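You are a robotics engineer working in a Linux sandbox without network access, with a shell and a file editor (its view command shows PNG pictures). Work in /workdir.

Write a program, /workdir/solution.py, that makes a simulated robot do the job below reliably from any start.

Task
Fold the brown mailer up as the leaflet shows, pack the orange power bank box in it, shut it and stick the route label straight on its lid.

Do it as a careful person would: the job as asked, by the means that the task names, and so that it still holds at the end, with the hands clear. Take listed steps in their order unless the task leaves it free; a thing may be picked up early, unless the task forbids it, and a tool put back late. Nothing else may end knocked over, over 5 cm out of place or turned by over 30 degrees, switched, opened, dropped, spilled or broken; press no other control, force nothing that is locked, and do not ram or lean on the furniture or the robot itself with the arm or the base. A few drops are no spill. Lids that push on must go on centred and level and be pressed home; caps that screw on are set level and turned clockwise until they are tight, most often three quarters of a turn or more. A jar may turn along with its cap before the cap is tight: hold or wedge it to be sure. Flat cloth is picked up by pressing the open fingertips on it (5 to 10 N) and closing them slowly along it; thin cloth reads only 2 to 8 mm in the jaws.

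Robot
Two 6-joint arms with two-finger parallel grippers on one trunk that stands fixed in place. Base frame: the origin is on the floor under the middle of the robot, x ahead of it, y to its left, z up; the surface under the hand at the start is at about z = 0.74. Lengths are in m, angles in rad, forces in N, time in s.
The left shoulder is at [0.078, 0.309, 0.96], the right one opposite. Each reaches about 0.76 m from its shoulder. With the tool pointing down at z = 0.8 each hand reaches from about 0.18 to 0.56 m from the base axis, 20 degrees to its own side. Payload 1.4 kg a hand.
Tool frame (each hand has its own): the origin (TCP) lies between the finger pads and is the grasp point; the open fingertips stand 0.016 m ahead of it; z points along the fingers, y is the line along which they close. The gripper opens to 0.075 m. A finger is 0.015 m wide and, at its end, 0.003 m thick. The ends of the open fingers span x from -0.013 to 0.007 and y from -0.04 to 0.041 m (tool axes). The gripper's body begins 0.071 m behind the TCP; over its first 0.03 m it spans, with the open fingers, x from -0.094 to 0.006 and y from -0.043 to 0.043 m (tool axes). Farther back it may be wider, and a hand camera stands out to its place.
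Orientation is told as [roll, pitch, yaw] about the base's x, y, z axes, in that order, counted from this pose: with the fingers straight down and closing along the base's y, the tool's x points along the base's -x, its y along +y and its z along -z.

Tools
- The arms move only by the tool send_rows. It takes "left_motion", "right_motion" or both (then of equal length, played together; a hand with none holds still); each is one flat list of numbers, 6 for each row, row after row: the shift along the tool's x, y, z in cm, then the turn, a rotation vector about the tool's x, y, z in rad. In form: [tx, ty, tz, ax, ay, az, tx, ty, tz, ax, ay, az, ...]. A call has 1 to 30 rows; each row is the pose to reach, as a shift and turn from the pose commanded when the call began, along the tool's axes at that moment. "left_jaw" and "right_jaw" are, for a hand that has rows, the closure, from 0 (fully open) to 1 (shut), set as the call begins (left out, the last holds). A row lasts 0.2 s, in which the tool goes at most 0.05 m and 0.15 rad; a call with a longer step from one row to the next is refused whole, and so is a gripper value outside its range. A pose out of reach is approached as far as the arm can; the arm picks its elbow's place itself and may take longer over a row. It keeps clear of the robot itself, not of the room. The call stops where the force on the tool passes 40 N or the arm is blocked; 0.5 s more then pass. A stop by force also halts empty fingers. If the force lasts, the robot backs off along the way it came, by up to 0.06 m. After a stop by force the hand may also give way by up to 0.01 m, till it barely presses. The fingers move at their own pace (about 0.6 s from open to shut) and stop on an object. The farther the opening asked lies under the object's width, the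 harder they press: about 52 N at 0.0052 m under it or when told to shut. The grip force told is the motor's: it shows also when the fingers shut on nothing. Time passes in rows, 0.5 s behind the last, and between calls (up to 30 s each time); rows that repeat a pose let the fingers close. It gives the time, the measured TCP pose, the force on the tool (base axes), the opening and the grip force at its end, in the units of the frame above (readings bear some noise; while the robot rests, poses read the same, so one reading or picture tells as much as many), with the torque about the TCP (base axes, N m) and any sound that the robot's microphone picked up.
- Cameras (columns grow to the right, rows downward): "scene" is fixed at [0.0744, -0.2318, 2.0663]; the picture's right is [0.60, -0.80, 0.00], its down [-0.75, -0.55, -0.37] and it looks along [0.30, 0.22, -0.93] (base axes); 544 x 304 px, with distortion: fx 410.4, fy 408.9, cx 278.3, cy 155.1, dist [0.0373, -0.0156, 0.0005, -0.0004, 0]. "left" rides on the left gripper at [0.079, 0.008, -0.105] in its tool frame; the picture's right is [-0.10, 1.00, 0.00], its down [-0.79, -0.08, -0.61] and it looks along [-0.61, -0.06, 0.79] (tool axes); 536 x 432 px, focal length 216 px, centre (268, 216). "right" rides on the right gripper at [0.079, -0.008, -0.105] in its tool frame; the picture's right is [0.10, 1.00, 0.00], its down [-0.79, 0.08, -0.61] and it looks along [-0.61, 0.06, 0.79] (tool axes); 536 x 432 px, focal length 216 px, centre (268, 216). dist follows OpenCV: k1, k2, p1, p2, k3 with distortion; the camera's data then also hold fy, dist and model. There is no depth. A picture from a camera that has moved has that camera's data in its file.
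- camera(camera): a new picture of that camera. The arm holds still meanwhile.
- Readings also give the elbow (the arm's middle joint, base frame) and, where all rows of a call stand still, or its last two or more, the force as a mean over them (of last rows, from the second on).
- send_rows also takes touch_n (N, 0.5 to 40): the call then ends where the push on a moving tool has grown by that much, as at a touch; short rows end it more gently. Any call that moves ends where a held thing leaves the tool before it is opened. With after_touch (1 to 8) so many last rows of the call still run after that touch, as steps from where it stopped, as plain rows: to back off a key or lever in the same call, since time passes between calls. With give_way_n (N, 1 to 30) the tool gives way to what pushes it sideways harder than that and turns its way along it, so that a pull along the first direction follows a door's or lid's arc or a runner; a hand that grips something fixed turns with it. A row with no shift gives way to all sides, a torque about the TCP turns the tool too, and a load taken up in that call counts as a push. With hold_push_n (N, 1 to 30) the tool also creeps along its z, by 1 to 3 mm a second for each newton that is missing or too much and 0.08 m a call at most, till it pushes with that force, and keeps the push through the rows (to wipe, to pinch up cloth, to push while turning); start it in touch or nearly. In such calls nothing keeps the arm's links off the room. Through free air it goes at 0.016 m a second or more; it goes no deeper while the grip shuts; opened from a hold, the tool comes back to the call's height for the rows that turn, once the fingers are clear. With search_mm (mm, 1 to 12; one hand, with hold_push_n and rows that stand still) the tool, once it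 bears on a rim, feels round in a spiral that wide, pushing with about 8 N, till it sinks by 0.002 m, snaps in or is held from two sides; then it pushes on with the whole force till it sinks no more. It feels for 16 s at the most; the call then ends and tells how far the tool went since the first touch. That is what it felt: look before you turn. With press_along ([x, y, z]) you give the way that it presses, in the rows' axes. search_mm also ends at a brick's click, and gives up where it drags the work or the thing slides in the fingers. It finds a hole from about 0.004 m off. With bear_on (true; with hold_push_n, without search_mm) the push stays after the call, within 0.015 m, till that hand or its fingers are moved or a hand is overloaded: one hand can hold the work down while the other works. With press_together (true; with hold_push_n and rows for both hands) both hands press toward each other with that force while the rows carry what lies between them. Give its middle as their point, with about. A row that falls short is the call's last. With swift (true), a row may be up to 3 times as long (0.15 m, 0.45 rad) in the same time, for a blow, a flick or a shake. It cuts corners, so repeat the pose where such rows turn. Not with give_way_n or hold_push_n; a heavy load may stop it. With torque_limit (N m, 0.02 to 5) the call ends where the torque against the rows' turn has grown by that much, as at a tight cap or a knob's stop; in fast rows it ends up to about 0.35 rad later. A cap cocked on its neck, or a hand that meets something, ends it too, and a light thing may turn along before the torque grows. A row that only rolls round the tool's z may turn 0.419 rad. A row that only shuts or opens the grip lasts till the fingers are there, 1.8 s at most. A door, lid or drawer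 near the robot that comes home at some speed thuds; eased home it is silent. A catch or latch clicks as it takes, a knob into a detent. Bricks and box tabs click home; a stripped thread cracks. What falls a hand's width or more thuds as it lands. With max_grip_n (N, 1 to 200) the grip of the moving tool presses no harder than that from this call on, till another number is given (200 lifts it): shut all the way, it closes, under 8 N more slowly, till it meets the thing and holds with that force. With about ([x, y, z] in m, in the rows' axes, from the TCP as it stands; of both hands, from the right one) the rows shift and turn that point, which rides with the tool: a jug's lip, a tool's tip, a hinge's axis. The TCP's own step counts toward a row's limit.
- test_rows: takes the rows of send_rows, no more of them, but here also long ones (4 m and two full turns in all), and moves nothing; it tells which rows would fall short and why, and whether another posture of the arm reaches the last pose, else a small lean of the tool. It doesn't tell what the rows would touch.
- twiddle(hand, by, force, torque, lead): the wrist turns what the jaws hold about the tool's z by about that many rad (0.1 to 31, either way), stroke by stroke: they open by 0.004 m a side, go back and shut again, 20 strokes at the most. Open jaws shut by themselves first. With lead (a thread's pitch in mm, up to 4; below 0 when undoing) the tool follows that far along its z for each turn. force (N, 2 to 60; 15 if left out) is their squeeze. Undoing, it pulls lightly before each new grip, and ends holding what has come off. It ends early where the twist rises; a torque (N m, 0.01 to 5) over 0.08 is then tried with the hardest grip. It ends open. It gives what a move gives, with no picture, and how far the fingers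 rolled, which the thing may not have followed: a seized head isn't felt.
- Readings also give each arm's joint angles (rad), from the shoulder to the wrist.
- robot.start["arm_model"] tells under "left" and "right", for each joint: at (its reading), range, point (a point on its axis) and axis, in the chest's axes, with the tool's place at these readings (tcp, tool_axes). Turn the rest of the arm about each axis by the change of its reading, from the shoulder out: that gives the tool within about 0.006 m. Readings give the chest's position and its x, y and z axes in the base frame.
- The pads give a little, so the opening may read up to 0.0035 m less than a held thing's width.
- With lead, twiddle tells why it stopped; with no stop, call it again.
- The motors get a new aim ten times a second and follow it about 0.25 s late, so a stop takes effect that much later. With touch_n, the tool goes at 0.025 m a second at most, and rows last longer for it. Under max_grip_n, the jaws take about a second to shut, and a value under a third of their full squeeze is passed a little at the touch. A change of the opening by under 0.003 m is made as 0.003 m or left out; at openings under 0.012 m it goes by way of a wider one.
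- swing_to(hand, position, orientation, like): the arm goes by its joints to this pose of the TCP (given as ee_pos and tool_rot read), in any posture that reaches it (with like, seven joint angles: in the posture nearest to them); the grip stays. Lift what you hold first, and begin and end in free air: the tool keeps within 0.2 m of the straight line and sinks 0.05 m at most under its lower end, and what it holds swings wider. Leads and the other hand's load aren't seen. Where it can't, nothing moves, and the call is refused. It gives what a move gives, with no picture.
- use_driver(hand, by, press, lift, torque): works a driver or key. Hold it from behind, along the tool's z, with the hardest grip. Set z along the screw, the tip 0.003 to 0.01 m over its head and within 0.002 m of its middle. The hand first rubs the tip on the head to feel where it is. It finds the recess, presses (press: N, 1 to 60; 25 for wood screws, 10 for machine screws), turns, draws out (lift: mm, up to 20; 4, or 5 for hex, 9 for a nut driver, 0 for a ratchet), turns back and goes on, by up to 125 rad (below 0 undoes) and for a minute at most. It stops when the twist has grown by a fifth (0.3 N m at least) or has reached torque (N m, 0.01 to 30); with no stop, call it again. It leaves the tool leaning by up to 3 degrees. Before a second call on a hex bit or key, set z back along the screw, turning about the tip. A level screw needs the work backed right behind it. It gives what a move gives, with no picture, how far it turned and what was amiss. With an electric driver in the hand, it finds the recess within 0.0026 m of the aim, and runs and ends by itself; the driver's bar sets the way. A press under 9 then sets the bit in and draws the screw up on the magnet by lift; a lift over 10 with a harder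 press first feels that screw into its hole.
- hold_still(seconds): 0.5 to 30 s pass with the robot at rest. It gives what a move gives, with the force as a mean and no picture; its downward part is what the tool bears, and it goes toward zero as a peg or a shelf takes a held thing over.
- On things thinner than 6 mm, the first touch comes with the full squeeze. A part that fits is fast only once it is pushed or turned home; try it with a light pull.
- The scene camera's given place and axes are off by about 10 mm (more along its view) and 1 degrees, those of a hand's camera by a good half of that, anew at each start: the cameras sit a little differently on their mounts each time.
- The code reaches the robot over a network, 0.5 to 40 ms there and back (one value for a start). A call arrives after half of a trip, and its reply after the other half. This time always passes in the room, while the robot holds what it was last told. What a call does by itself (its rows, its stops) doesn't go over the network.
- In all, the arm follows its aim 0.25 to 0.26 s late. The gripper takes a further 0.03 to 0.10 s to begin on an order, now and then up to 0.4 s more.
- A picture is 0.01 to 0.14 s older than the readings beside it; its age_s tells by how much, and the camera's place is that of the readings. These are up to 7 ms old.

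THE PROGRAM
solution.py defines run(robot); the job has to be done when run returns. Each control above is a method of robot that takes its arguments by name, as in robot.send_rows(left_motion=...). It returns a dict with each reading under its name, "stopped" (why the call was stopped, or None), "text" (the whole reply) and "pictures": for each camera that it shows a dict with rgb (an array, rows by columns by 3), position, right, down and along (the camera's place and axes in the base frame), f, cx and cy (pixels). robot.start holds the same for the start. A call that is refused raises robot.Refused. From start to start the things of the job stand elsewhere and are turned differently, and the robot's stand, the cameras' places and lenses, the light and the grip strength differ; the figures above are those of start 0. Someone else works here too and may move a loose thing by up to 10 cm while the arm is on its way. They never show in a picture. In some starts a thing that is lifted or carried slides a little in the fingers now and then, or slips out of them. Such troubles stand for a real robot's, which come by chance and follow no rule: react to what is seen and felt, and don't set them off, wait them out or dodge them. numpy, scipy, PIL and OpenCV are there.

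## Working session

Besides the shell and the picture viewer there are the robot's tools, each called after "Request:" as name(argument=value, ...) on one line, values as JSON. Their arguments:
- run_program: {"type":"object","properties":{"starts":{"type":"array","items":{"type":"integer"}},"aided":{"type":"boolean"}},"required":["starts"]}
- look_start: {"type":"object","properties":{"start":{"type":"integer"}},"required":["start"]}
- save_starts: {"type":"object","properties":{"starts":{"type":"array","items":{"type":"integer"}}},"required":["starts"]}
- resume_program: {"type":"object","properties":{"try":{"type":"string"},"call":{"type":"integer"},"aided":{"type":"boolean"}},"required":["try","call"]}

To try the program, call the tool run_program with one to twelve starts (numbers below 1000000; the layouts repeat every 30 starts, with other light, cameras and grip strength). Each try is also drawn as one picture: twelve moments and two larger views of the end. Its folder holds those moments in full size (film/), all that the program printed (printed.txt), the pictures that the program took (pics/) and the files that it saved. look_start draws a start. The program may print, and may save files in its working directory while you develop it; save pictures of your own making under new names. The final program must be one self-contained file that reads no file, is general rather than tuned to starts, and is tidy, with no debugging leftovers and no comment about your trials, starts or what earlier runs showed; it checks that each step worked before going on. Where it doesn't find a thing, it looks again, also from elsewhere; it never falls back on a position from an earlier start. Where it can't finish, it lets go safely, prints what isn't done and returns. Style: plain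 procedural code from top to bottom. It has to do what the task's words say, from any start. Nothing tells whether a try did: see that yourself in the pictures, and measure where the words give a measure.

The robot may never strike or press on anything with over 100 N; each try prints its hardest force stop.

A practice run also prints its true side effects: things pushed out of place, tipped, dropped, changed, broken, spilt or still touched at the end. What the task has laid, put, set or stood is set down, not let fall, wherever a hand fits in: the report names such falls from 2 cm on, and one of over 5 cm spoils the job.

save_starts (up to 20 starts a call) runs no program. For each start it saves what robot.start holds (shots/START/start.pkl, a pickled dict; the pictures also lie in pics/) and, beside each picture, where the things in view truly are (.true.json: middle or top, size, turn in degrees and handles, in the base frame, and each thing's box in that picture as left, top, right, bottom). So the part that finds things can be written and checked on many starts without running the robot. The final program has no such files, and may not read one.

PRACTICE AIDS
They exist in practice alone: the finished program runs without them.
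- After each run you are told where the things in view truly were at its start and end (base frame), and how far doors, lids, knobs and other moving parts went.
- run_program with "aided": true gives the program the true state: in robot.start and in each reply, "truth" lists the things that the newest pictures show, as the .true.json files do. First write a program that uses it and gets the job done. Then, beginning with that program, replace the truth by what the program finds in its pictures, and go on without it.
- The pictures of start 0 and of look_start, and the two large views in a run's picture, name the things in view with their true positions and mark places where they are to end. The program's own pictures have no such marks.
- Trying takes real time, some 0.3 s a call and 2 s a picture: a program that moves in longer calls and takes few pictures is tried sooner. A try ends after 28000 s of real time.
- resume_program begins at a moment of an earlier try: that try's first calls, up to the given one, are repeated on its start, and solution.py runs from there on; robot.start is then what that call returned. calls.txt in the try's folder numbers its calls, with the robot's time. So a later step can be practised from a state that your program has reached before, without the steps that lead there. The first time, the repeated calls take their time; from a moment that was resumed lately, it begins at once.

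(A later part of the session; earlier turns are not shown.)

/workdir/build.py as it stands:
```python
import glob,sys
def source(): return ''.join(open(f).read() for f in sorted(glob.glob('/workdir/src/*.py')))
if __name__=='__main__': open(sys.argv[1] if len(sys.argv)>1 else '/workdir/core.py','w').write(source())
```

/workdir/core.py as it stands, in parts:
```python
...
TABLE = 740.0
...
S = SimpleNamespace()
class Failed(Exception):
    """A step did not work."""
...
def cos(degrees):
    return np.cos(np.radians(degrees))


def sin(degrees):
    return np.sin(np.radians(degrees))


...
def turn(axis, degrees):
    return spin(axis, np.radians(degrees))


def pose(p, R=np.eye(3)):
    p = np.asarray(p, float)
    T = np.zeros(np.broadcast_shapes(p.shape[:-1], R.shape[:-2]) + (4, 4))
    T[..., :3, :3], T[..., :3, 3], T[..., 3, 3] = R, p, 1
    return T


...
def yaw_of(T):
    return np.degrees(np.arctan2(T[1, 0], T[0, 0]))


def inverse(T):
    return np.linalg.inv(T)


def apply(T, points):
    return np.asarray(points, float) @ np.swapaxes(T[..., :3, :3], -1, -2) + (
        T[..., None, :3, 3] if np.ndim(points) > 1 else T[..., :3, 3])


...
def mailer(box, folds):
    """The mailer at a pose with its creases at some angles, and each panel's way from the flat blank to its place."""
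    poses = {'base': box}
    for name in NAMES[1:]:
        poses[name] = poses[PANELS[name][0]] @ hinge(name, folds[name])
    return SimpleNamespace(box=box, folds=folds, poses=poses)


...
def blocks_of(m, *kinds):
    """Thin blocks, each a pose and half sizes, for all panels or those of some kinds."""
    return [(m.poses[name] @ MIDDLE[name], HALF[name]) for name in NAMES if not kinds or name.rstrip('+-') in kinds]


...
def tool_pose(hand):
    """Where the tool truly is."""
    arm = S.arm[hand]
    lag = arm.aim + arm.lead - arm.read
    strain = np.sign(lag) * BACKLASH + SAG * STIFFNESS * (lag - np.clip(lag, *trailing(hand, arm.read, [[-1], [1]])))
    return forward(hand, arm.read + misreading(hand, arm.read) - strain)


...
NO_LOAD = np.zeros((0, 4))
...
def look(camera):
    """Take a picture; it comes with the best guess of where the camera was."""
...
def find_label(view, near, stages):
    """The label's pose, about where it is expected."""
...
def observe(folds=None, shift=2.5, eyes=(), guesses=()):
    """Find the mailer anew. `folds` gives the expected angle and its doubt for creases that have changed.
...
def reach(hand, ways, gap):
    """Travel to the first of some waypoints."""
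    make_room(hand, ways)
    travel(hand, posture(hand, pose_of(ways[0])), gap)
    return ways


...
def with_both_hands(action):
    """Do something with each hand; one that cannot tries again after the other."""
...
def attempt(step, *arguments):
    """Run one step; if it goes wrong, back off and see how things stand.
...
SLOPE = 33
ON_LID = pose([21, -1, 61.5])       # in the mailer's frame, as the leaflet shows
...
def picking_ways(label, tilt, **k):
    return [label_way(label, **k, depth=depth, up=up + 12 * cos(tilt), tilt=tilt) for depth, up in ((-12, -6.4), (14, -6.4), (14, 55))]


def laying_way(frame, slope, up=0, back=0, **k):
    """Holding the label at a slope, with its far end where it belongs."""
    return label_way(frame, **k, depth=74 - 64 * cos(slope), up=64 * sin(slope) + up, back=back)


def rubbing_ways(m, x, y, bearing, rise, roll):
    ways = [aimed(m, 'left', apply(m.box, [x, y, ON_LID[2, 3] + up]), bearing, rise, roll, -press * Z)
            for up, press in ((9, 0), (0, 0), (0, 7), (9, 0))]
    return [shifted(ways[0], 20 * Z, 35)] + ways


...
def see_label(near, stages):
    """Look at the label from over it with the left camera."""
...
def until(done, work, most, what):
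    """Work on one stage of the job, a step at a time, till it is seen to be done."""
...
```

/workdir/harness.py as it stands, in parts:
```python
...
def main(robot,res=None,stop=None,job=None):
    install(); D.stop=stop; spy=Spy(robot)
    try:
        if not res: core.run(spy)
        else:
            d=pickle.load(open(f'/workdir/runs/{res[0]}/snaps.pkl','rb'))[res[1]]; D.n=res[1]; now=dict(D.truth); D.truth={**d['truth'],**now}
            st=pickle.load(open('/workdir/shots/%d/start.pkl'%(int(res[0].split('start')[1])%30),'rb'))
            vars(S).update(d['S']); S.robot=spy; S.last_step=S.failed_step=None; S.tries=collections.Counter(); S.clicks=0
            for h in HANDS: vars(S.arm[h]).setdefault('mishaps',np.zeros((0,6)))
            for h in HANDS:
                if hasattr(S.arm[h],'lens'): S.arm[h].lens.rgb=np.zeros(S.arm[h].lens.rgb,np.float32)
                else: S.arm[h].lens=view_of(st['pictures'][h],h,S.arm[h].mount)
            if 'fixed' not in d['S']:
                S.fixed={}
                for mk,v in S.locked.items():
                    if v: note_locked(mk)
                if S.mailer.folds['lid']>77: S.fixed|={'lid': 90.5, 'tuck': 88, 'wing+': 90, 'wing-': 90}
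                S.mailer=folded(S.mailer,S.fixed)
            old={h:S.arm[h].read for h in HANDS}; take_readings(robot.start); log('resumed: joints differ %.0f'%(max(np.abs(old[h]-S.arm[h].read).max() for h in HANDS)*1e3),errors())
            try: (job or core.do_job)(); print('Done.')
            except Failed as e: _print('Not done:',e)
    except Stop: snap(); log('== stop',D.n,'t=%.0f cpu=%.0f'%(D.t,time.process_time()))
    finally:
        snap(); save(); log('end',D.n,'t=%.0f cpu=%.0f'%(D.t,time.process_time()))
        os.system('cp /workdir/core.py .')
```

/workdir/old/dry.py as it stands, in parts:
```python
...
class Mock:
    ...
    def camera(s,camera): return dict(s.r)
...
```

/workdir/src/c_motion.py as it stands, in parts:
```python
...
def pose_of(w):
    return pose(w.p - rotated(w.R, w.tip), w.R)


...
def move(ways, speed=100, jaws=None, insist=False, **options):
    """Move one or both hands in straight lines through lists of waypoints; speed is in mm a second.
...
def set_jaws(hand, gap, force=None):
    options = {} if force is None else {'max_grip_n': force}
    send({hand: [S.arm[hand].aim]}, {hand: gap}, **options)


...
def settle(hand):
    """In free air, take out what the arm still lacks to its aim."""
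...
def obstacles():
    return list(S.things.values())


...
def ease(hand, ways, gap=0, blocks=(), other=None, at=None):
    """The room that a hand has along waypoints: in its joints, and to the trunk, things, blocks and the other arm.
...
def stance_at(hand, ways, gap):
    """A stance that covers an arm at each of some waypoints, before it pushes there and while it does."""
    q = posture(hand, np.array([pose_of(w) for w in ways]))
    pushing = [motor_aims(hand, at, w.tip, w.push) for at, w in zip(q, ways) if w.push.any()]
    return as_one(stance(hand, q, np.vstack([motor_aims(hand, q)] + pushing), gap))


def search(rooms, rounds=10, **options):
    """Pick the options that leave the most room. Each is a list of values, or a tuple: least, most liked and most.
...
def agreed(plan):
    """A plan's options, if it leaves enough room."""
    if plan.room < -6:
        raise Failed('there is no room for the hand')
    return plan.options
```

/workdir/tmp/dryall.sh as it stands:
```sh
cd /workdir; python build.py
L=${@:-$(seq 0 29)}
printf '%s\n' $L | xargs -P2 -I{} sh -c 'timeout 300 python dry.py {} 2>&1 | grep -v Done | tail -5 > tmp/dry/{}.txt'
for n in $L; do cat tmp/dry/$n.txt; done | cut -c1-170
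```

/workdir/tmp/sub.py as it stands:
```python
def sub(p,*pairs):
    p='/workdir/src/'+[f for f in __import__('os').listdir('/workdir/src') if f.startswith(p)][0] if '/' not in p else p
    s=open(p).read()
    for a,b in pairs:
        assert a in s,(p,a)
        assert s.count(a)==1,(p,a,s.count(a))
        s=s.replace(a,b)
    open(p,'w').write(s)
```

View /workdir/tmp/a.png

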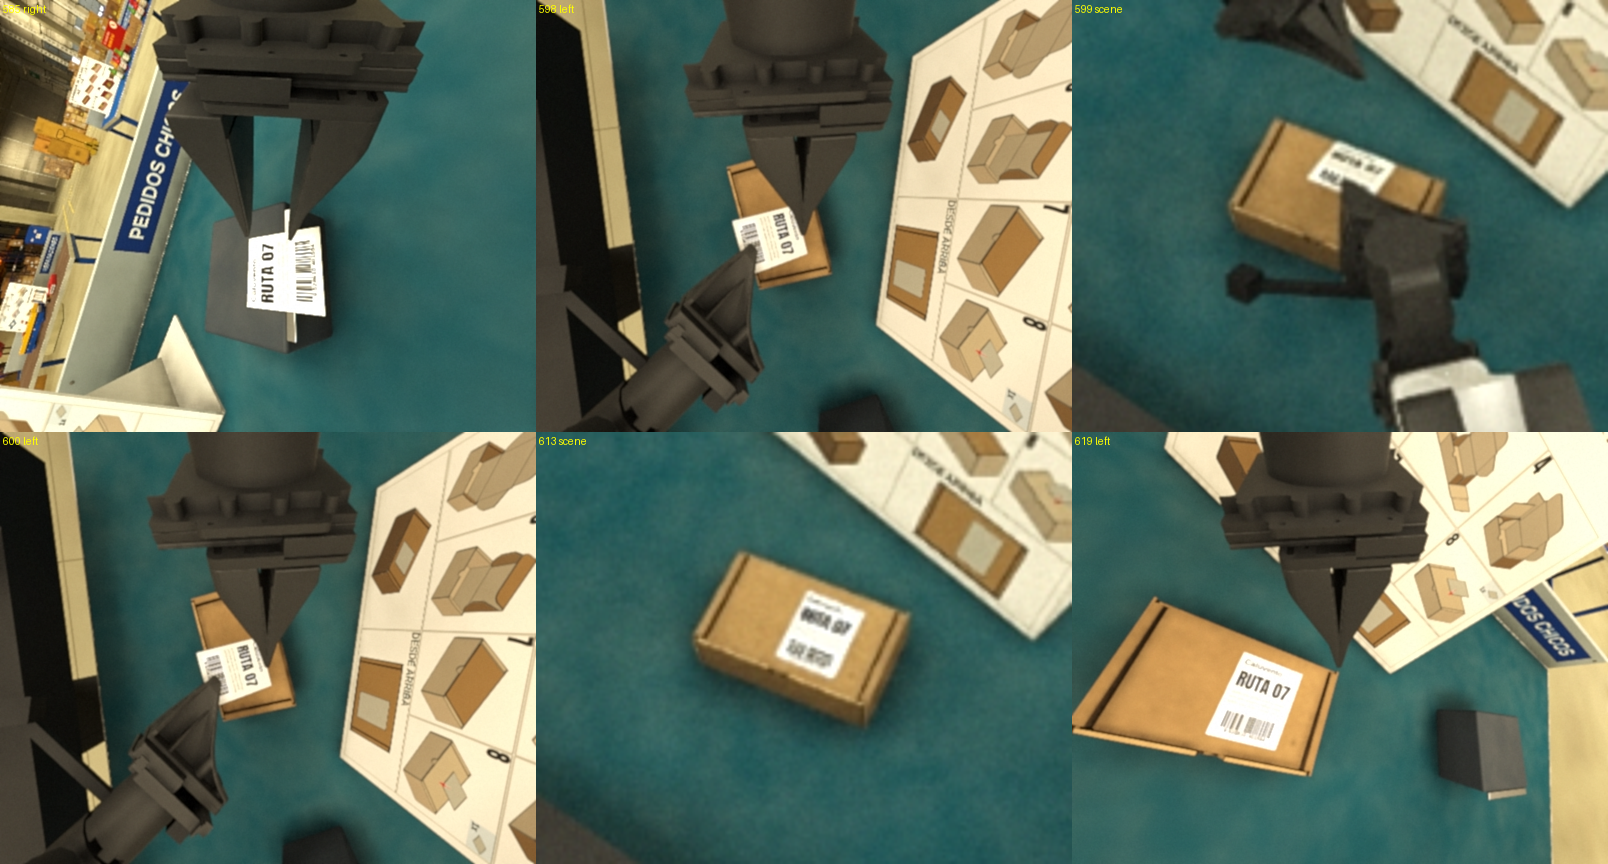

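```bash
cd /workdir && PYTHONPATH=tmp python - <<'E'
from sub import sub
sub('m_',
('''    """Look at the label from over it with the left camera."""''','''    """The label's pose as the left camera sees it from above, or None."""'''),
("""        if seen is not None:
            return seen
    raise Failed('the label is not to be seen')


def stick_label():
    tilt, k, rubbing = agreed(plan_label(S.mailer))
""","""        if seen is not None:
            return seen


def take_label():
    tilt, k, _ = agreed(plan_label(S.mailer))
"""),
("""    move({'right': ways[2:]}, 40)
    sloping = pose([0, 37 - 37 * cos(SLOPE), 37 * sin(SLOPE)], turn(X, -SLOPE))
    held = inverse(pose_of(laying_way(np.eye(4), SLOPE, **k))) @ sloping
    S.arm['right'].load = np.c_[apply(held, [(-15, 18, 0), (15, 18, 0)]), [24, 24]]
    reach('right', [laying_way(S.mailer.box @ ON_LID, SLOPE, 30, **k)], None)
    settle('right')
    held = inverse(tool_pose('right')) @ see_label(tool_pose('right') @ held, [(15, 3, 15, 3), (3, 0.5, 3, 0.5)])
    observe()
    frame = S.mailer.box @ ON_LID @ sloping @ inverse(pose_of(laying_way(np.eye(4), SLOPE, **k)) @ held)
    frame = pose([*frame[:2, 3], TABLE + ON_LID[2, 3]], turn(Z, yaw_of(frame)))
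    S.arm['right'].load = NO_LOAD
    move({'right': [laying_way(frame, SLOPE, 16, **k)]}, 40)
    settle('right')
    S.labelled = True
    move({'right': [laying_way(frame, slope, **k) for slope in (SLOPE, 28, 21, 14, 8)]}, 30)
""","""    move({'right': ways[2:]}, 40)
    S.label_taken = (label, tilt, k)
    S.arm['right'].load = np.c_[apply(label_in_hand(k), [(-15, 18, 0), (15, 18, 0)]), [24, 24]]


def put_label_back():
    (label, tilt, k), S.label_taken = S.label_taken, None
    ways = reach('right', picking_ways(label, tilt, **k)[::-1], None)
    move({'right': ways[1:2]}, 40)
    set_jaws('right', 24, 200)
    move({'right': ways[2:]}, 40)


def aim_label(feeder, k):
    \"\"\"Hold the label over the lid, see how it sits in the fingers, and give the frame to lay it by.\"\"\"
    reach('right', [laying_way(S.mailer.box @ ON_LID, SLOPE, 30, **k)], None)
    settle('right')
    held = label_in_hand(k)
    seen = see_label(tool_pose('right') @ held, [(15, 3, 15, 3), (3, 0.5, 3, 0.5)])
    if seen is not None:
        held = inverse(tool_pose('right')) @ seen
    elif find_label(look('scene'), feeder, [(21, 3, 9, 3)]) is not None:
        S.label_taken = None
        raise Failed('the label has stayed on its feeder')
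    observe()
    frame = S.mailer.box @ ON_LID @ SLOPING @ inverse(pose_of(laying_way(np.eye(4), SLOPE, **k)) @ held)
    return pose([*frame[:2, 3], TABLE + ON_LID[2, 3]], turn(Z, yaw_of(frame)))


def lay_label():
    feeder, _, k = S.label_taken
    rubbing = agreed(plan_rubbing(S.mailer, k))
    frame = aim_label(feeder, k)
    move({'right': [laying_way(frame, SLOPE, 16, **k)]}, 40)
    settle('right')
    S.labelled, S.label_taken, S.arm['right'].load = True, None, NO_LOAD
    move({'right': [laying_way(frame, slope, **k) for slope in (SLOPE, 28, 21, 14, 8)]}, 30)
"""),
("""    tilt = holding.options.pop('tilt')
    other = stance_at('right', [laying_way(frame, 8, up, back, **holding.options)
                                for up, back in ((4, 0), (40, 0), (40, 35))], 12)     # to rise at all, it must be told to rise far
    rubbing = search(lambda **k: [ease('left', rubbing_ways(m, 21, 20, **k) + rubbing_ways(m, 21, 7, **k), 0, blocks_of(m), other) + 5,
                                  ease('left', rubbing_ways(m, 37, -28, **k)) + 5],
                     bearing=(90, 150, 200), rise=(45, 70, 85), roll=(-110, 0, 110))
    return""","""    tilt = holding.options.pop('tilt')
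    rubbing = plan_rubbing(m, holding.options)
    return"""),
("def plan_label(m):",'''def label_in_hand(k):
    return inverse(pose_of(laying_way(np.eye(4), SLOPE, **k))) @ SLOPING


def plan_rubbing(m, holding):
    """`holding` is how the right hand holds the label; to rise off it at all, that hand must be told to rise far."""
    other = stance_at('right', [laying_way(m.box @ ON_LID, 8, up, back, **holding) for up, back in ((4, 0), (40, 0), (40, 35))], 12)
    return search(lambda **k: [ease('left', rubbing_ways(m, 21, 20, **k) + rubbing_ways(m, 21, 7, **k), 0, blocks_of(m), other) + 5,
                               ease('left', rubbing_ways(m, 37, -28, **k)) + 5],
                  bearing=(90, 150, 200), rise=(45, 70, 85), roll=(-110, 0, 110))


def plan_label(m):'''),
("SLOPE = 33\n","SLOPE = 33\nSLOPING = pose([0, 37 - 37 * cos(SLOPE), 37 * sin(SLOPE)], turn(X, -SLOPE))\n"),
("""    off = inverse(S.mailer.box @ ON_LID) @ see_label(S.mailer.box @ ON_LID, [(21, 3, 15, 3), (3, 0.5, 3, 0.5)])
""","""    seen = see_label(S.mailer.box @ ON_LID, [(21, 3, 15, 3), (3, 0.5, 3, 0.5)])
    if seen is None:
        raise Failed('the label is not to be seen on the lid')
    off = inverse(S.mailer.box @ ON_LID) @ seen
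"""),
("""    S.rubbed = True
""","""    S.rubbed = True


def work_on_label():
    if S.label_taken:
        return attempt(lay_label)
    if plan_label(S.mailer).room < -6:
        return attempt(shove_box)
    attempt(take_label)
""".replace("""    if plan_label(S.mailer).room < -6:
        return attempt(shove_box)
""","")))
sub('m_',("""def work_on_label():
    if S.label_taken:
        return attempt(lay_label)
    attempt(take_label)
""",""),("    S.rubbed = True\n\n\n","    S.rubbed = True\n"))
sub('n_',("until(lambda: S.labelled, lambda: attempt(stick_label), 3,","until(lambda: S.labelled, lambda: attempt(lay_label if S.label_taken else take_label), 8,"),
("    S.packed = S.labelled = S.rubbed = False\n","    S.packed = S.label_taken = S.labelled = S.rubbed = False\n"),
("""    with_both_hands(back_off)
    with_both_hands(park)""","""    if S.label_taken:
        attempt(put_label_back)
    with_both_hands(back_off)
    with_both_hands(park)"""))
sub('g_',('''    """Let go of whatever a hand holds, after setting the power bank box down, and draw the hand back."""
    arm, blocks = S.arm[hand], obstacles() + blocks_of(S.mailer)
''','''    """Let go of what a hand holds, and draw it back. The power bank box is set down first; the label is kept."""
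    arm, blocks = S.arm[hand], obstacles() + blocks_of(S.mailer)
    if hand == 'right' and S.label_taken:
        return
'''))
E
sed -i "s/vars(S).update(d\['S'\]);/S.label_taken=None; vars(S).update(d['S']);/" harness.py
bash tmp/dryall.sh 8 0 3 23; cat tmp/stub_full.py
```

```text
  ! 316 put_label_back:2653>set_jaws right trunk 52 hands 581 things -41
  ! 317 put_label_back:2654>move right trunk 51 hands 579 things -31
  ! 320 with_both_hands:1505>back_off>move right trunk 36 hands 584 things -30
  ! 321 with_both_hands:1505>back_off>set_jaws right trunk 36 hands 584 things -30
8 cabyfr(390,220,10) cabyfr(410,140,-85) cabysi(410,200,-102) cabysi(425,130,-82) low: ['-1', '7', '-23', '-23', '-23', '-23', '-23', '-23', '-23'] t=673 calls=323 cpu=74
  ! 317 put_label_back:2653>set_jaws right trunk 68 hands 584 things -35
  ! 318 put_label_back:2654>move right trunk 63 hands 577 things -23
  ! 321 with_both_hands:1505>back_off>move right trunk 49 hands 573 things -24
  ! 322 with_both_hands:1505>back_off>set_jaws right trunk 49 hands 573 things -24
0 cabyfr(410,60,0) cabyfr(410,20,-85) cabysi(410,200,-92) cabysi(425,130,-82) low: ['-28', '-28', '-28', '-28', '-28', '-28', '-28'] t=677 calls=324 cpu=77 mb=347
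  ! 309 put_label_back:2653>set_jaws right trunk 65 hands 442 things -44
  ! 310 put_label_back:2654>move right trunk 61 hands 442 things -37
  ! 313 with_both_hands:1505>back_off>move right trunk 54 hands 436 things -18
  ! 314 with_both_hands:1505>back_off>set_jaws right trunk 54 hands 436 things -18
3 cabyfr(410,60,0) cabyfr(410,60,-85) cabysi(410,200,-92) low: ['6', '3', '-28', '-28', '-27', '-28', '-27', '-28', '-28'] t=635 calls=315 cpu=68 mb=347
  ! 314 put_label_back:2653>set_jaws right trunk 91 hands 371 things -48
  ! 315 put_label_back:2654>move right trunk 89 hands 365 things -37
  ! 318 with_both_hands:1505>back_off>move right trunk 73 hands 352 things -18
  ! 319 with_both_hands:1505>back_off>set_jaws right trunk 73 hands 352 things -18
23 cabyfr(410,140,0) cabyfr(410,140,-85) cabysi(410,200,-102) cabysi(425,130,-82) low: ['6', '-28', '-28', '-28', '-28', '-28', '-28', '-28'] t=642 calls=320 cpu=84 mb=34
import sys
sys.path.insert(0,'/workdir')
import harness
def run(robot): harness.main(robot)
```

```bash
cd /workdir && sed -n '28,135p' src/m_label.py && cat solution.py
```

```text
    return [shifted(ways[0], 20 * Z, 35)] + ways


def label_in_hand(k):
    return inverse(pose_of(laying_way(np.eye(4), SLOPE, **k))) @ SLOPING


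def plan_rubbing(m, holding):
    """`holding` is how the right hand holds the label; to rise off it at all, that hand must be told to rise far."""
    other = stance_at('right', [laying_way(m.box @ ON_LID, 8, up, back, **holding) for up, back in ((4, 0), (40, 0), (40, 35))], 12)
    return search(lambda **k: [ease('left', rubbing_ways(m, 21, 20, **k) + rubbing_ways(m, 21, 7, **k), 0, blocks_of(m), other) + 5,
                               ease('left', rubbing_ways(m, 37, -28, **k)) + 5],
                  bearing=(90, 150, 200), rise=(45, 70, 85), roll=(-110, 0, 110))


def plan_label(m):
    label, frame = S.things['feeder'][0] @ inverse(FEEDER_AT), m.box @ ON_LID
    holding = search(lambda tilt, **k: [ease('right', picking_ways(label, tilt, **k), 24, at='feeder'), ease('right', [
        laying_way(frame, *how, **k) for how in ((SLOPE, 30), (8, 0), (8, 4, 35))], 10)],
        tilt=(30, 30, 50), bearing=(-28, 0, 28), side=[1, -1])
    tilt = holding.options.pop('tilt')
    rubbing = plan_rubbing(m, holding.options)
    return SimpleNamespace(room=min(holding.room, rubbing.room), options=(tilt, holding.options, rubbing.options))


def see_label(near, stages):
    """The label's pose as the left camera sees it from above, or None."""
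    postures = looks_at('left', near[:3, 3], 170, 260, 50)
    cameras = (forward('left', postures) @ S.arm['left'].mount)[:, :3, 3]
    corners = apply(near, LABEL * [(1, 1, 0), (1, -1, 0), (-1, 1, 0), (-1, -1, 0)])
    costs = [hidden(eye, corners, balls_now('right')).sum() - 2 * unit(eye - near[:3, 3])[2] for eye in cameras]
    for i in np.argsort(costs + 0.1 * np.linalg.norm(postures - S.arm['left'].q, axis=1))[:2]:
        travel('left', postures[i], 0)
        seen = find_label(look('left'), near, stages)
        if seen is not None:
            return seen


def take_label():
    tilt, k, _ = agreed(plan_label(S.mailer))
    label = S.things['feeder'][0] @ inverse(FEEDER_AT)
    postures = looks_at('right', label[:3, 3], 150, 230, 50)
    begin = posture('right', pose_of(picking_ways(label, tilt, **k)[0]))
    travel('right', postures[np.linalg.norm(postures - begin, axis=1).argmin()], 24)
    label = find_label(look('right'), label, [(21, 3, 9, 3), (3, 0.5, 3, 0.5)])
    if label is None:
        S.things['feeder'] = (find(find_feeder, 'the label feeder') @ FEEDER_AT, FEEDER)
        raise Failed('the label is not where it was')
    S.things['feeder'] = (label @ FEEDER_AT, FEEDER)
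    ways = reach('right', picking_ways(label, tilt, **k), 24)
    settle('right')
    move({'right': ways[1:2]}, 40)
    settle('right')
    grasp('right', 15, -1, 3)
    move({'right': ways[2:]}, 40)
    S.label_taken = (label, tilt, k)
    S.arm['right'].load = np.c_[apply(label_in_hand(k), [(-15, 18, 0), (15, 18, 0)]), [24, 24]]


def put_label_back():
    (label, tilt, k), S.label_taken = S.label_taken, None
    ways = reach('right', picking_ways(label, tilt, **k)[::-1], None)
    move({'right': ways[1:2]}, 40)
    set_jaws('right', 24, 200)
    move({'right': ways[2:]}, 40)


def aim_label(feeder, k):
    """Hold the label over the lid, see how it sits in the fingers, and give the frame to lay it by."""
    reach('right', [laying_way(S.mailer.box @ ON_LID, SLOPE, 30, **k)], None)
    settle('right')
    held = label_in_hand(k)
    seen = see_label(tool_pose('right') @ held, [(15, 3, 15, 3), (3, 0.5, 3, 0.5)])
    if seen is not None:
        held = inverse(tool_pose('right')) @ seen
    elif find_label(look('scene'), feeder, [(21, 3, 9, 3)]) is not None:
        S.label_taken = None
        raise Failed('the label has stayed on its feeder')
    observe()
    frame = S.mailer.box @ ON_LID @ SLOPING @ inverse(pose_of(laying_way(np.eye(4), SLOPE, **k)) @ held)
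    return pose([*frame[:2, 3], TABLE + ON_LID[2, 3]], turn(Z, yaw_of(frame)))


def lay_label():
    feeder, _, k = S.label_taken
    rubbing = agreed(plan_rubbing(S.mailer, k))
    frame = aim_label(feeder, k)
    move({'right': [laying_way(frame, SLOPE, 16, **k)]}, 40)
    settle('right')
    S.labelled, S.label_taken, S.arm['right'].load = True, None, NO_LOAD
    move({'right': [laying_way(frame, slope, **k) for slope in (SLOPE, 28, 21, 14, 8)]}, 30)
    reach('left', rubbing_ways(S.mailer, 21, 20, **rubbing), 0)
    move({'left': rubbing_ways(S.mailer, 21, 20, **rubbing) + rubbing_ways(S.mailer, 21, 7, **rubbing)[1:4]}, 40)
    move({'right': [laying_way(frame, 8, 4, **k)]}, jaws={'right': 12}, max_grip_n=200)
    S.arm['right'].busy = False
    wait(0.5)
    move({'right': [laying_way(frame, 8, 4, 35, **k)]}, 30)
    move({'left': rubbing_ways(S.mailer, 21, 7, **rubbing)[1::-1]})


def rub_label():
    rubbing = agreed(plan_label(S.mailer))[2]
    for hand in HANDS:
        park(hand)
    observe()
    dabs = [rubbing_ways(S.mailer, 21 + x, y, **rubbing) for y in (-28, -5, 24) for x in (-16, 16)]
    reach('left', dabs[0], 0)
    move({'left': [w for ways in dabs for w in ways[1:]] + dabs[-1][:1]}, 60)
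import sys
sys.path.insert(0,'/workdir')
import harness
def run(robot): harness.main(robot)
```

```bash
cd /workdir && PYTHONPATH=tmp python - <<'E'
from sub import sub
sub('m_',
("    tilt, k, _ = agreed(plan_label(S.mailer))\n","    tilt, k, rubbing = agreed(plan_label(S.mailer))\n"),
("""    move({'right': ways[2:]}, 40)
    S.label_taken = (label, tilt, k)
    S.arm['right'].load = np.c_[apply(label_in_hand(k), [(-15, 18, 0), (15, 18, 0)]), [24, 24]]
""","""    S.label_taken = (label, tilt, k, rubbing)
    S.arm['right'].load = np.c_[apply(label_in_hand(k), [(-15, 18, 0), (15, 18, 0)]), [24, 24]]
    move({'right': ways[2:]}, 40)
"""),
("    (label, tilt, k), S.label_taken = S.label_taken, None\n","    (label, tilt, k, _), S.label_taken = S.label_taken, None\n"),
("""    feeder, _, k = S.label_taken
    rubbing = agreed(plan_rubbing(S.mailer, k))
""","""    feeder, _, k, rubbing = S.label_taken
"""))
E
bash tmp/dryall.sh 8 0 3 23
```

```text
  ! 209 fold_sides:2734>roll_side>drive>move right trunk 80 hands 8 things 226
  ! 214 fold_sides:2734>roll_side>let_go>move right trunk 66 hands 9 things 233
  ! 297 label_lid:2744>take_label>move right trunk 70 hands 330 things -25
316 The label lies 0 mm and 0 degrees off its place.
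8 cabyfr(390,220,10) cabyfr(410,140,-85) cabysi(410,200,-102) cabysi(425,130,-82) low: ['-1', '7'] t=706 calls=321 cpu=70 mb=356
  ! 298 label_lid:2744>take_label>move right trunk 63 hands 391 things -27
317 The label lies 0 mm and 0 degrees off its place.
0 cabyfr(410,60,0) cabyfr(410,20,-85) cabysi(410,200,-92) cabysi(425,130,-82) low: [] t=702 calls=322 cpu=75 mb=346
  ! 290 label_lid:2744>take_label>move right trunk 69 hands 322 things -38
307 The label lies 0 mm and 0 degrees off its place.
3 cabyfr(410,60,0) cabyfr(410,60,-85) cabysi(410,200,-92) low: ['6', '3', '3'] t=663 calls=312 cpu=58 mb=347
  ! 295 label_lid:2744>take_label>move right trunk 106 hands 82 things -18
  ! 303 label_lid:2744>lay_label>move right trunk 47 hands 5 things 234
313 The label lies 0 mm and 0 degrees off its place.
23 cabyfr(410,140,0) cabyfr(410,140,-85) cabysi(410,200,-102) cabysi(425,130,-82) low: ['6', '6'] t=671 calls=318 cpu=74 mb=340
```

Request:
run_program(starts=[68,63,83,71,74,60], aided=true)

```text
start 68: the program ran to its end; ended at 755 s after 377 calls; force stops 0; side effects: none; picture: runs/098_start68/film.png
truly, at the start (base frame, m): brown mailer middle [0.344, 0.185, 0.741], turned -52.0 degrees; orange power bank box middle [0.317, 0.461, 0.755], turned 119.0 degrees; brown mailer inside top [0.347, 0.188, 0.743], turned -52.0 degrees; route label middle [0.382, -0.21, 0.815], turned -62.0 degrees; label feeder middle [0.422, -0.189, 0.777], turned -62.0 degrees; brown mailer left inner wall middle [0.23, 0.329, 0.741], turned to -0.0 degrees (shut 90.0, open 0.0); brown mailer left wall top middle [0.25, 0.303, 0.741], turned to -0.0 degrees (shut 90.0, open 0.0); brown mailer left lid wing middle [0.409, 0.362, 0.741], turned to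 0.0 degrees (shut 90.0, open 0.0); brown mailer left back ear middle [0.34, 0.319, 0.741], turned to 0.0 degrees (shut 90.0, open 0.0); brown mailer left outer wall middle [0.271, 0.278, 0.741], turned to -0.0 degrees (shut 90.0, open 0.0)
truly, at the end (base frame, m): brown mailer middle [0.369, 0.016, 0.754], turned -20.0 degrees; orange power bank box middle [0.471, 0.549, 0.755], turned 119.0 degrees; brown mailer inside top [0.37, 0.02, 0.755], turned -20.0 degrees; route label middle [0.382, -0.21, 0.815], turned -62.0 degrees; brown mailer left lid wing middle [0.331, 0.199, 0.742], turned to 0.5 degrees (shut 90.0, open 0.0); label feeder middle [0.422, -0.189, 0.777], turned -62.0 degrees; brown mailer tuck flap middle [0.45, 0.236, 0.742], turned to 0.2 degrees (shut 90.0, open 0.0)
truly, parts that move: brown mailer left inner wall turns from 90 (shut) to 0 (open) degrees: -0 at the start, -0.1 to -0 on the way, -0.1 at the end; brown mailer left wall top turns from 90 (shut) to 0 (open) degrees: -0 at the start, -0.2 to -0 on the way, -0.2 at the end; brown mailer left lid wing turns from 90 (shut) to 0 (open) degrees: 0 at the start, 0 to 0.8 on the way, 0.5 at the end; brown mailer left back ear turns from 90 (shut) to 0 (open) degrees: 0 at the start, 0 to 0.8 on the way, 0.8 at the end; brown mailer left outer wall turns from 90 (shut) to 0 (open) degrees: -0 at the start, -0.4 to 1.8 on the way, 0 at the end; brown mailer left front ear turns from 90 (shut) to 0 (open) degrees: -0 at the start, -6.9 to -0 on the way, -1.2 at the end; brown mailer back wall turns from 90 (shut) to 0 (open) degrees: -0 at the start, -0 to 37 on the way, 14.1 at the end; brown mailer lid turns from 90 (shut) to 0 (open) degrees: -0 at the start, -0.1 to 6.1 on the way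, 0 at the end
83 park_bank went wrong: the power bank box is not where it was
197 raise_back went wrong: stopped in row 16 (right hand): the arm was blocked; the commanded pose is now the measured one
219 carry_by_front went wrong: the left hand got no proper grip
241 raise_back went wrong: there is no room for the hand
248 raise_back went wrong: there is no room for the hand
253 raise_back went wrong: there is no room for the hand
258 raise_back went wrong: there is no room for the hand
263 raise_back went wrong: there is no room for the hand
268 raise_back went wrong: there is no room for the hand
273 raise_back went wrong: there is no room for the hand
278 raise_back went wrong: there is no room for the hand
283 raise_back went wrong: there is no room for the hand
288 raise_back went wrong: there is no room for the hand
293 raise_back went wrong: there is no room for the hand
298 raise_back went wrong: there is no room for the hand
303 raise_back went wrong: there is no room for the hand
308 raise_back went wrong: there is no room for the hand
313 raise_back went wrong: there is no room for the hand
318 raise_back went wrong: there is no room for the hand
323 raise_back went wrong: there is no room for the hand
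328 raise_back went wrong: there is no room for the hand
333 raise_back went wrong: there is no room for the hand
338 raise_back went wrong: there is no room for the hand
343 raise_back went wrong: there is no room for the hand
348 raise_back went wrong: there is no room for the hand
353 raise_back went wrong: there is no room for the hand
358 raise_back went wrong: there is no room for the hand
363 raise_back went wrong: there is no room for the hand
368 raise_back went wrong: there is no room for the hand
373 Not done: the front and back walls are not up

start 63: the program ran to its end; ended at 1250 s after 728 calls; force stops 2, the hardest at 40 N; side effects: orange power bank box was let fall 3 cm into its place; picture: runs/098_start63/film.png
truly, at the start (base frame, m): brown mailer middle [0.381, 0.08, 0.741], turned -75.0 degrees; orange power bank box middle [0.553, 0.372, 0.755], turned 137.0 degrees; brown mailer inside top [0.385, 0.081, 0.743], turned -75.0 degrees; route label middle [0.445, -0.258, 0.815], turned -114.0 degrees; brown mailer right front ear middle [0.332, -0.044, 0.741], turned to -0.0 degrees (shut 90.0, open 0.0); brown mailer right wall top middle [0.42, -0.065, 0.741], turned to -0.0 degrees (shut 90.0, open 0.0); brown mailer right outer wall middle [0.412, -0.034, 0.741], turned to -0.0 degrees (shut 90.0, open 0.0); brown mailer right inner wall middle [0.428, -0.096, 0.741], turned to -0.0 degrees (shut 90.0, open 0.0); brown mailer front wall middle [0.303, 0.06, 0.741], turned to 0.0 degrees (shut 90.0, open 0.0); brown mailer right back ear middle [0.486, -0.003, 0.741], turned to 0.0 degrees (shut 90.0, open 0.0); brown mailer back wall middle [0.46, 0.101, 0.741], turned to -0.0 degrees (shut 90.0, open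 0.0); label feeder middle [0.487, -0.276, 0.777], turned -114.0 degrees; brown mailer left front ear middle [0.277, 0.164, 0.741], turned to -0.0 degrees (shut 90.0, open 0.0); brown mailer right lid wing middle [0.562, 0.027, 0.741], turned to 0.0 degrees (shut 90.0, open 0.0); brown mailer left outer wall middle [0.351, 0.194, 0.741], turned to -0.0 degrees (shut 90.0, open 0.0); brown mailer lid middle [0.536, 0.122, 0.741], turned to -0.0 degrees (shut 90.0, open 0.0)
truly, at the end (base frame, m): brown mailer middle [0.398, 0.196, 0.741], turned -94.0 degrees; route label middle [0.399, 0.168, 0.8], turned -94.0 degrees; brown mailer left wall top middle [0.404, 0.281, 0.801], turned to 83.2 degrees (shut 90.0, open 0.0); brown mailer left outer wall middle [0.404, 0.284, 0.771], turned to 89.6 degrees (shut 90.0, open 0.0); brown mailer left inner wall middle [0.404, 0.277, 0.773], turned to 96.0 degrees (shut 90.0, open 0.0); brown mailer left lid wing middle [0.404, 0.271, 0.777], turned to 92.9 degrees (shut 90.0, open 0.0); brown mailer front wall middle [0.346, 0.199, 0.771], turned to 89.2 degrees (shut 90.0, open 0.0); brown mailer tuck flap middle [0.349, 0.199, 0.77], turned to 88.1 degrees (shut 90.0, open 0.0); brown mailer lid middle [0.398, 0.196, 0.798], turned to 91.4 degrees (shut 90.0, open 0.0); label feeder middle [0.487, -0.276, 0.777], turned -114.0 degrees
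truly, parts that move: brown mailer right front ear turns from 90 (shut) to 0 (open) degrees: -0 at the start, -9.2 to 157.9 on the way, 89.4 at the end; brown mailer right wall top turns from 90 (shut) to 0 (open) degrees: -0 at the start, -0.1 to 99.2 on the way, 84.9 at the end; brown mailer right outer wall turns from 90 (shut) to 0 (open) degrees: -0 at the start, -0 to 90.5 on the way, 89.5 at the end; brown mailer right inner wall turns from 90 (shut) to 0 (open) degrees: -0 at the start, -0.1 to 110.4 on the way, 94.4 at the end; brown mailer front wall turns from 90 (shut) to 0 (open) degrees: 0 at the start, 0 to 140.9 on the way, 89.2 at the end; brown mailer right back ear turns from 90 (shut) to 0 (open) degrees: 0 at the start, -78.9 to 160.8 on the way, 89.5 at the end; brown mailer back wall turns from 90 (shut) to 0 (open) degrees: -0 at the start, -0.6 to 161.5 on the way, 91.2 at the end; brown mailer left front ear turns from 90 (shut) to 0 (open) degrees: -0 at the start, -9.2 to 156.3 on the way, 89.4 at the end
112 pinch_front went wrong: stopped in row 2 (left hand): the force on the tool passed its limit at 40 N (the readings are from after the stop); the commanded pose is now the measured one
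205 raise_back went wrong: stopped in row 16 (right hand): the force on the tool passed its limit at 40 N (the readings are from after the stop); the commanded pose is now the measured one
696 lay_label went wrong: the arm fell short of a pose
702 back_off went wrong: the arm fell short of a pose
705 back_off went wrong: the arm fell short of a pose
708 back_off went wrong: the arm fell short of a pose
714 rub_label went wrong: there is no room for the hand
719 rub_label went wrong: there is no room for the hand
724 Not done: the label is not rubbed down

start 83: the program ran to its end; ended at 1239 s after 729 calls; force stops 4, the hardest at 41 N; side effects: none; picture: runs/098_start83/film.png
truly, at the start (base frame, m): brown mailer middle [0.374, 0.12, 0.741], turned -128.0 degrees; orange power bank box middle [0.465, 0.417, 0.755], turned -120.0 degrees; brown mailer inside top [0.377, 0.118, 0.743], turned -128.0 degrees; route label middle [0.411, -0.183, 0.815], turned -125.0 degrees; label feeder middle [0.449, -0.209, 0.777], turned -125.0 degrees; brown mailer left front ear middle [0.377, 0.254, 0.741], turned to -0.0 degrees (shut 90.0, open 0.0); brown mailer right lid wing middle [0.441, -0.056, 0.741], turned to 0.0 degrees (shut 90.0, open 0.0); brown mailer right inner wall middle [0.262, -0.025, 0.741], turned to -0.0 degrees (shut 90.0, open 0.0); brown mailer right back ear middle [0.371, -0.014, 0.741], turned to 0.0 degrees (shut 90.0, open 0.0)
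truly, at the end (base frame, m): route label middle [0.433, 0.112, 0.8], turned -83.0 degrees; brown mailer left wall top middle [0.42, 0.215, 0.801], turned to 83.3 degrees (shut 90.0, open 0.0); brown mailer left outer wall middle [0.42, 0.219, 0.771], turned to 89.6 degrees (shut 90.0, open 0.0); brown mailer left inner wall middle [0.421, 0.212, 0.773], turned to 95.9 degrees (shut 90.0, open 0.0); label feeder middle [0.449, -0.209, 0.777], turned -125.0 degrees
truly, parts that move: brown mailer left front ear turns from 90 (shut) to 0 (open) degrees: -0 at the start, -6.7 to 160.4 on the way, 89.4 at the end; brown mailer right lid wing turns from 90 (shut) to 0 (open) degrees: 0 at the start, 0 to 152.5 on the way, 90.1 at the end; brown mailer right inner wall turns from 90 (shut) to 0 (open) degrees: -0 at the start, -0 to 109.9 on the way, 98.2 at the end; brown mailer right back ear turns from 90 (shut) to 0 (open) degrees: 0 at the start, -77.4 to 163.7 on the way, 89.5 at the end; brown mailer front wall turns from 90 (shut) to 0 (open) degrees: 0 at the start, 0 to 139.6 on the way, 89.3 at the end; brown mailer left outer wall turns from 90 (shut) to 0 (open) degrees: -0 at the start, -0 to 90.4 on the way, 89.6 at the end; brown mailer back wall turns from 90 (shut) to 0 (open) degrees: -0 at the start, -0 to 160.7 on the way, 91.2 at the end; brown mailer left back ear turns from 90 (shut) to 0 (open) degrees: 0 at the start, -77.4 to 160.7 on the way, 89.5 at the end
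111 pinch_front went wrong: stopped in row 4 (left hand): the force on the tool passed its limit at 40 N (the readings are from after the stop); the commanded pose is now the measured one
142 carry_by_front went wrong: the arm fell short of a pose
172 carry_by_front went wrong: stopped in row 4 (left hand): the force on the tool passed its limit at 40 N (the readings are from after the stop); the commanded pose is now the measured one
275 fold_back went wrong: stopped in row 21 (right hand): the arm was blocked (hand on something outside); the commanded pose is now the measured one
303 fold_back went wrong: stopped in row 1 (left hand): the force on the tool passed its limit at 41 N (the readings are from after the stop); the commanded pose is now the measured one
506 roll_side went wrong: stopped in row 5 (right hand): the force on the tool passed its limit at 40 N (the readings are from after the stop); the commanded pose is now the measured one
724 The label lies 3 mm and 2 degrees off its place.
724 Done.

start 71: the program ran to its end; ended at 1255 s after 776 calls; force stops 0; side effects: none; picture: runs/098_start71/film.png
truly, at the start (base frame, m): brown mailer middle [0.44, 0.137, 0.741], turned -39.0 degrees; orange power bank box middle [0.622, 0.478, 0.755], turned -27.0 degrees; brown mailer inside top [0.442, 0.14, 0.743], turned -39.0 degrees; route label middle [0.507, -0.169, 0.815], turned -126.0 degrees; label feeder middle [0.545, -0.195, 0.777], turned -126.0 degrees; brown mailer left inner wall middle [0.297, 0.251, 0.741], turned to -0.0 degrees (shut 90.0, open 0.0); brown mailer left wall top middle [0.322, 0.231, 0.741], turned to -0.0 degrees (shut 90.0, open 0.0); brown mailer left back ear middle [0.406, 0.266, 0.741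], turned to 0.0 degrees (shut 90.0, open 0.0); brown mailer left lid wing middle [0.463, 0.324, 0.741], turned to 0.0 degrees (shut 90.0, open 0.0); brown mailer left outer wall middle [0.348, 0.211, 0.741], turned to -0.0 degrees (shut 90.0, open 0.0)
truly, at the end (base frame, m): route label middle [0.507, -0.169, 0.815], turned -126.0 degrees; brown mailer left wall top middle [0.416, 0.213, 0.801], turned to 83.2 degrees (shut 90.0, open 0.0); brown mailer left outer wall middle [0.416, 0.217, 0.771], turned to 89.6 degrees (shut 90.0, open 0.0); brown mailer left inner wall middle [0.417, 0.21, 0.773], turned to 96.1 degrees (shut 90.0, open 0.0); brown mailer left lid wing middle [0.419, 0.204, 0.777], turned to 93.8 degrees (shut 90.0, open 0.0)
truly, parts that move: brown mailer left inner wall turns from 90 (shut) to 0 (open) degrees: -0 at the start, -0 to 110.5 on the way, 96.1 at the end; brown mailer left wall top turns from 90 (shut) to 0 (open) degrees: -0 at the start, -0 to 99.3 on the way, 83.2 at the end; brown mailer left back ear turns from 90 (shut) to 0 (open) degrees: 0 at the start, -77 to 160.1 on the way, 89.5 at the end; brown mailer left lid wing turns from 90 (shut) to 0 (open) degrees: 0 at the start, 0 to 158.3 on the way, 93.8 at the end; brown mailer left outer wall turns from 90 (shut) to 0 (open) degrees: -0 at the start, -0 to 90.5 on the way, 89.6 at the end; brown mailer left front ear turns from 90 (shut) to 0 (open) degrees: -0 at the start, -8.6 to 157.8 on the way, 89.4 at the end; brown mailer back wall turns from 90 (shut) to 0 (open) degrees: -0 at the start, -0.1 to 160.6 on the way, 91.3 at the end; brown mailer lid turns from 90 (shut) to 0 (open) degrees: -0 at the start, -45.9 to 91.4 on the way, 91.4 at the end
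547 shut_lid went wrong: the lid has not stayed shut
563 shut_lid went wrong: the mailer does not look as expected
585 shut_lid went wrong: the mailer does not look as expected
607 shut_lid went wrong: the mailer does not look as expected
629 shut_lid went wrong: the mailer does not look as expected
651 shut_lid went wrong: the mailer does not look as expected
673 shut_lid went wrong: the mailer does not look as expected
695 shut_lid went wrong: the mailer does not look as expected
717 shut_lid went wrong: the mailer does not look as expected
739 shut_lid went wrong: the mailer does not look as expected
761 shut_lid went wrong: the mailer does not look as expected
772 Not done: the mailer is not packed and shut

start 74: the program ran to its end; ended at 1056 s after 601 calls; force stops 1, the hardest at 44 N; side effects: none; picture: runs/098_start74/film.png
truly, at the start (base frame, m): brown mailer middle [0.393, 0.093, 0.741], turned 45.0 degrees; orange power bank box middle [0.402, 0.419, 0.755], turned -55.0 degrees; brown mailer inside top [0.39, 0.096, 0.743], turned 45.0 degrees; route label middle [0.404, -0.242, 0.815], turned -64.0 degrees; label feeder middle [0.445, -0.223, 0.777], turned -64.0 degrees; brown mailer right lid wing middle [0.349, 0.276, 0.741], turned to 0.0 degrees (shut 90.0, open 0.0); brown mailer tuck flap middle [0.226, 0.259, 0.741], turned to -0.0 degrees (shut 90.0, open 0.0); brown mailer left inner wall middle [0.264, -0.037, 0.741], turned to -0.0 degrees (shut 90.0, open 0.0); brown mailer left front ear middle [0.374, -0.04, 0.741], turned to -0.0 degrees (shut 90.0, open 0.0); brown mailer lid middle [0.279, 0.206, 0.741], turned to -0.0 degrees (shut 90.0, open 0.0); brown mailer right back ear middle [0.412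, 0.225, 0.741], turned to 0.0 degrees (shut 90.0, open 0.0); brown mailer left wall top middle [0.287, -0.014, 0.741], turned to -0.0 degrees (shut 90.0, open 0.0)
truly, at the end (base frame, m): route label middle [0.425, 0.108, 0.8], turned -84.0 degrees; brown mailer left wall top middle [0.414, 0.214, 0.801], turned to 78.3 degrees (shut 90.0, open 0.0); brown mailer left front ear middle [0.385, 0.211, 0.77], turned to 89.5 degrees (shut 90.0, open 0.0); brown mailer left outer wall middle [0.414, 0.218, 0.771], turned to 89.6 degrees (shut 90.0, open 0.0); brown mailer left inner wall middle [0.415, 0.211, 0.773], turned to 100.8 degrees (shut 90.0, open 0.0); brown mailer left lid wing middle [0.416, 0.205, 0.777], turned to 95.0 degrees (shut 90.0, open 0.0); label feeder middle [0.445, -0.223, 0.777], turned -64.0 degrees
truly, parts that move: brown mailer right lid wing turns from 90 (shut) to 0 (open) degrees: 0 at the start, 0 to 157.4 on the way, 93 at the end; brown mailer tuck flap turns from 90 (shut) to 0 (open) degrees: -0 at the start, -4.5 to 114.6 on the way, 88.2 at the end; brown mailer left inner wall turns from 90 (shut) to 0 (open) degrees: -0 at the start, -0 to 111.1 on the way, 100.8 at the end; brown mailer left front ear turns from 90 (shut) to 0 (open) degrees: -0 at the start, -8.6 to 157.2 on the way, 89.5 at the end; brown mailer lid turns from 90 (shut) to 0 (open) degrees: -0 at the start, -45.2 to 91.4 on the way, 91.4 at the end; brown mailer right back ear turns from 90 (shut) to 0 (open) degrees: 0 at the start, -78.6 to 159.6 on the way, 89.5 at the end; brown mailer left wall top turns from 90 (shut) to 0 (open) degrees: -0 at the start, -0 to 81 on the way, 78.3 at the end; brown mailer left lid wing turns from 90 (shut)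 to 0 (open) degrees: 0 at the start, -4.8 to 160.4 on the way, 95 at the end
201 fold_back went wrong: stopped in row 1 (left hand): the force on the tool passed its limit at 44 N (the readings are from after the stop); the commanded pose is now the measured one
596 The label lies 3 mm and 2 degrees off its place.
596 Done.

start 60: the program ran to its end; ended at 988 s after 569 calls; force stops 0; side effects: none; picture: runs/098_start60/film.png
truly, at the start (base frame, m): brown mailer middle [0.409, -0.014, 0.741], turned -97.0 degrees; orange power bank box middle [0.632, 0.143, 0.755], turned -160.0 degrees; brown mailer inside top [0.413, -0.014, 0.743], turned -97.0 degrees; route label middle [0.513, -0.342, 0.815], turned -119.0 degrees; label feeder middle [0.554, -0.364, 0.777], turned -119.0 degrees; brown mailer right inner wall middle [0.385, -0.195, 0.741], turned to -0.0 degrees (shut 90.0, open 0.0); brown mailer left inner wall middle [0.433, 0.168, 0.741], turned to -0.0 degrees (shut 90.0, open 0.0); brown mailer right wall top middle [0.39, -0.163, 0.741], turned to -0.0 degrees (shut 90.0, open 0.0); brown mailer left wall top middle [0.429, 0.136, 0.741], turned to -0.0 degrees (shut 90.0, open 0.0); brown mailer left front ear middle [0.344, 0.103, 0.741], turned to -0.0 degrees (shut 90.0, open 0.0); brown mailer right front ear middle [0.316, -0.11, 0.741], turned to -0.0 degrees (shut 90.0, open 0.0); brown mailer right outer wall middle [0.394, -0.131, 0.741], turned to -0.0 degrees (shut 90.0, open 0.0)
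truly, at the end (base frame, m): route label middle [0.427, 0.083, 0.8], turned -72.0 degrees; brown mailer left wall top middle [0.394, 0.186, 0.801], turned to 83.6 degrees (shut 90.0, open 0.0); brown mailer left outer wall middle [0.393, 0.189, 0.771], turned to 89.6 degrees (shut 90.0, open 0.0); brown mailer left inner wall middle [0.396, 0.182, 0.773], turned to 95.7 degrees (shut 90.0, open 0.0); brown mailer left lid wing middle [0.398, 0.179, 0.777], turned to 89.0 degrees (shut 90.0, open 0.0); label feeder middle [0.554, -0.364, 0.777], turned -119.0 degrees
truly, parts that move: brown mailer right inner wall turns from 90 (shut) to 0 (open) degrees: -0 at the start, -0 to 110.3 on the way, 98.8 at the end; brown mailer left inner wall turns from 90 (shut) to 0 (open) degrees: -0 at the start, -0 to 110 on the way, 95.7 at the end; brown mailer right wall top turns from 90 (shut) to 0 (open) degrees: -0 at the start, -0 to 99.2 on the way, 80.4 at the end; brown mailer left wall top turns from 90 (shut) to 0 (open) degrees: -0 at the start, -0 to 99.4 on the way, 83.6 at the end; brown mailer left front ear turns from 90 (shut) to 0 (open) degrees: -0 at the start, -8.5 to 157.4 on the way, 89.4 at the end; brown mailer right front ear turns from 90 (shut) to 0 (open) degrees: -0 at the start, -8.5 to 161.5 on the way, 89.5 at the end; brown mailer right outer wall turns from 90 (shut) to 0 (open) degrees: -0 at the start, -0 to 90.5 on the way, 89.6 at the end; brown mailer left outer wall turns from 90 (shut) to 0 (open) degrees: -0 at the start, -0 to 90.4 on the way, 89.6 at the end
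564 The label lies 1 mm and 1 degrees off its place.
564 Done.
```

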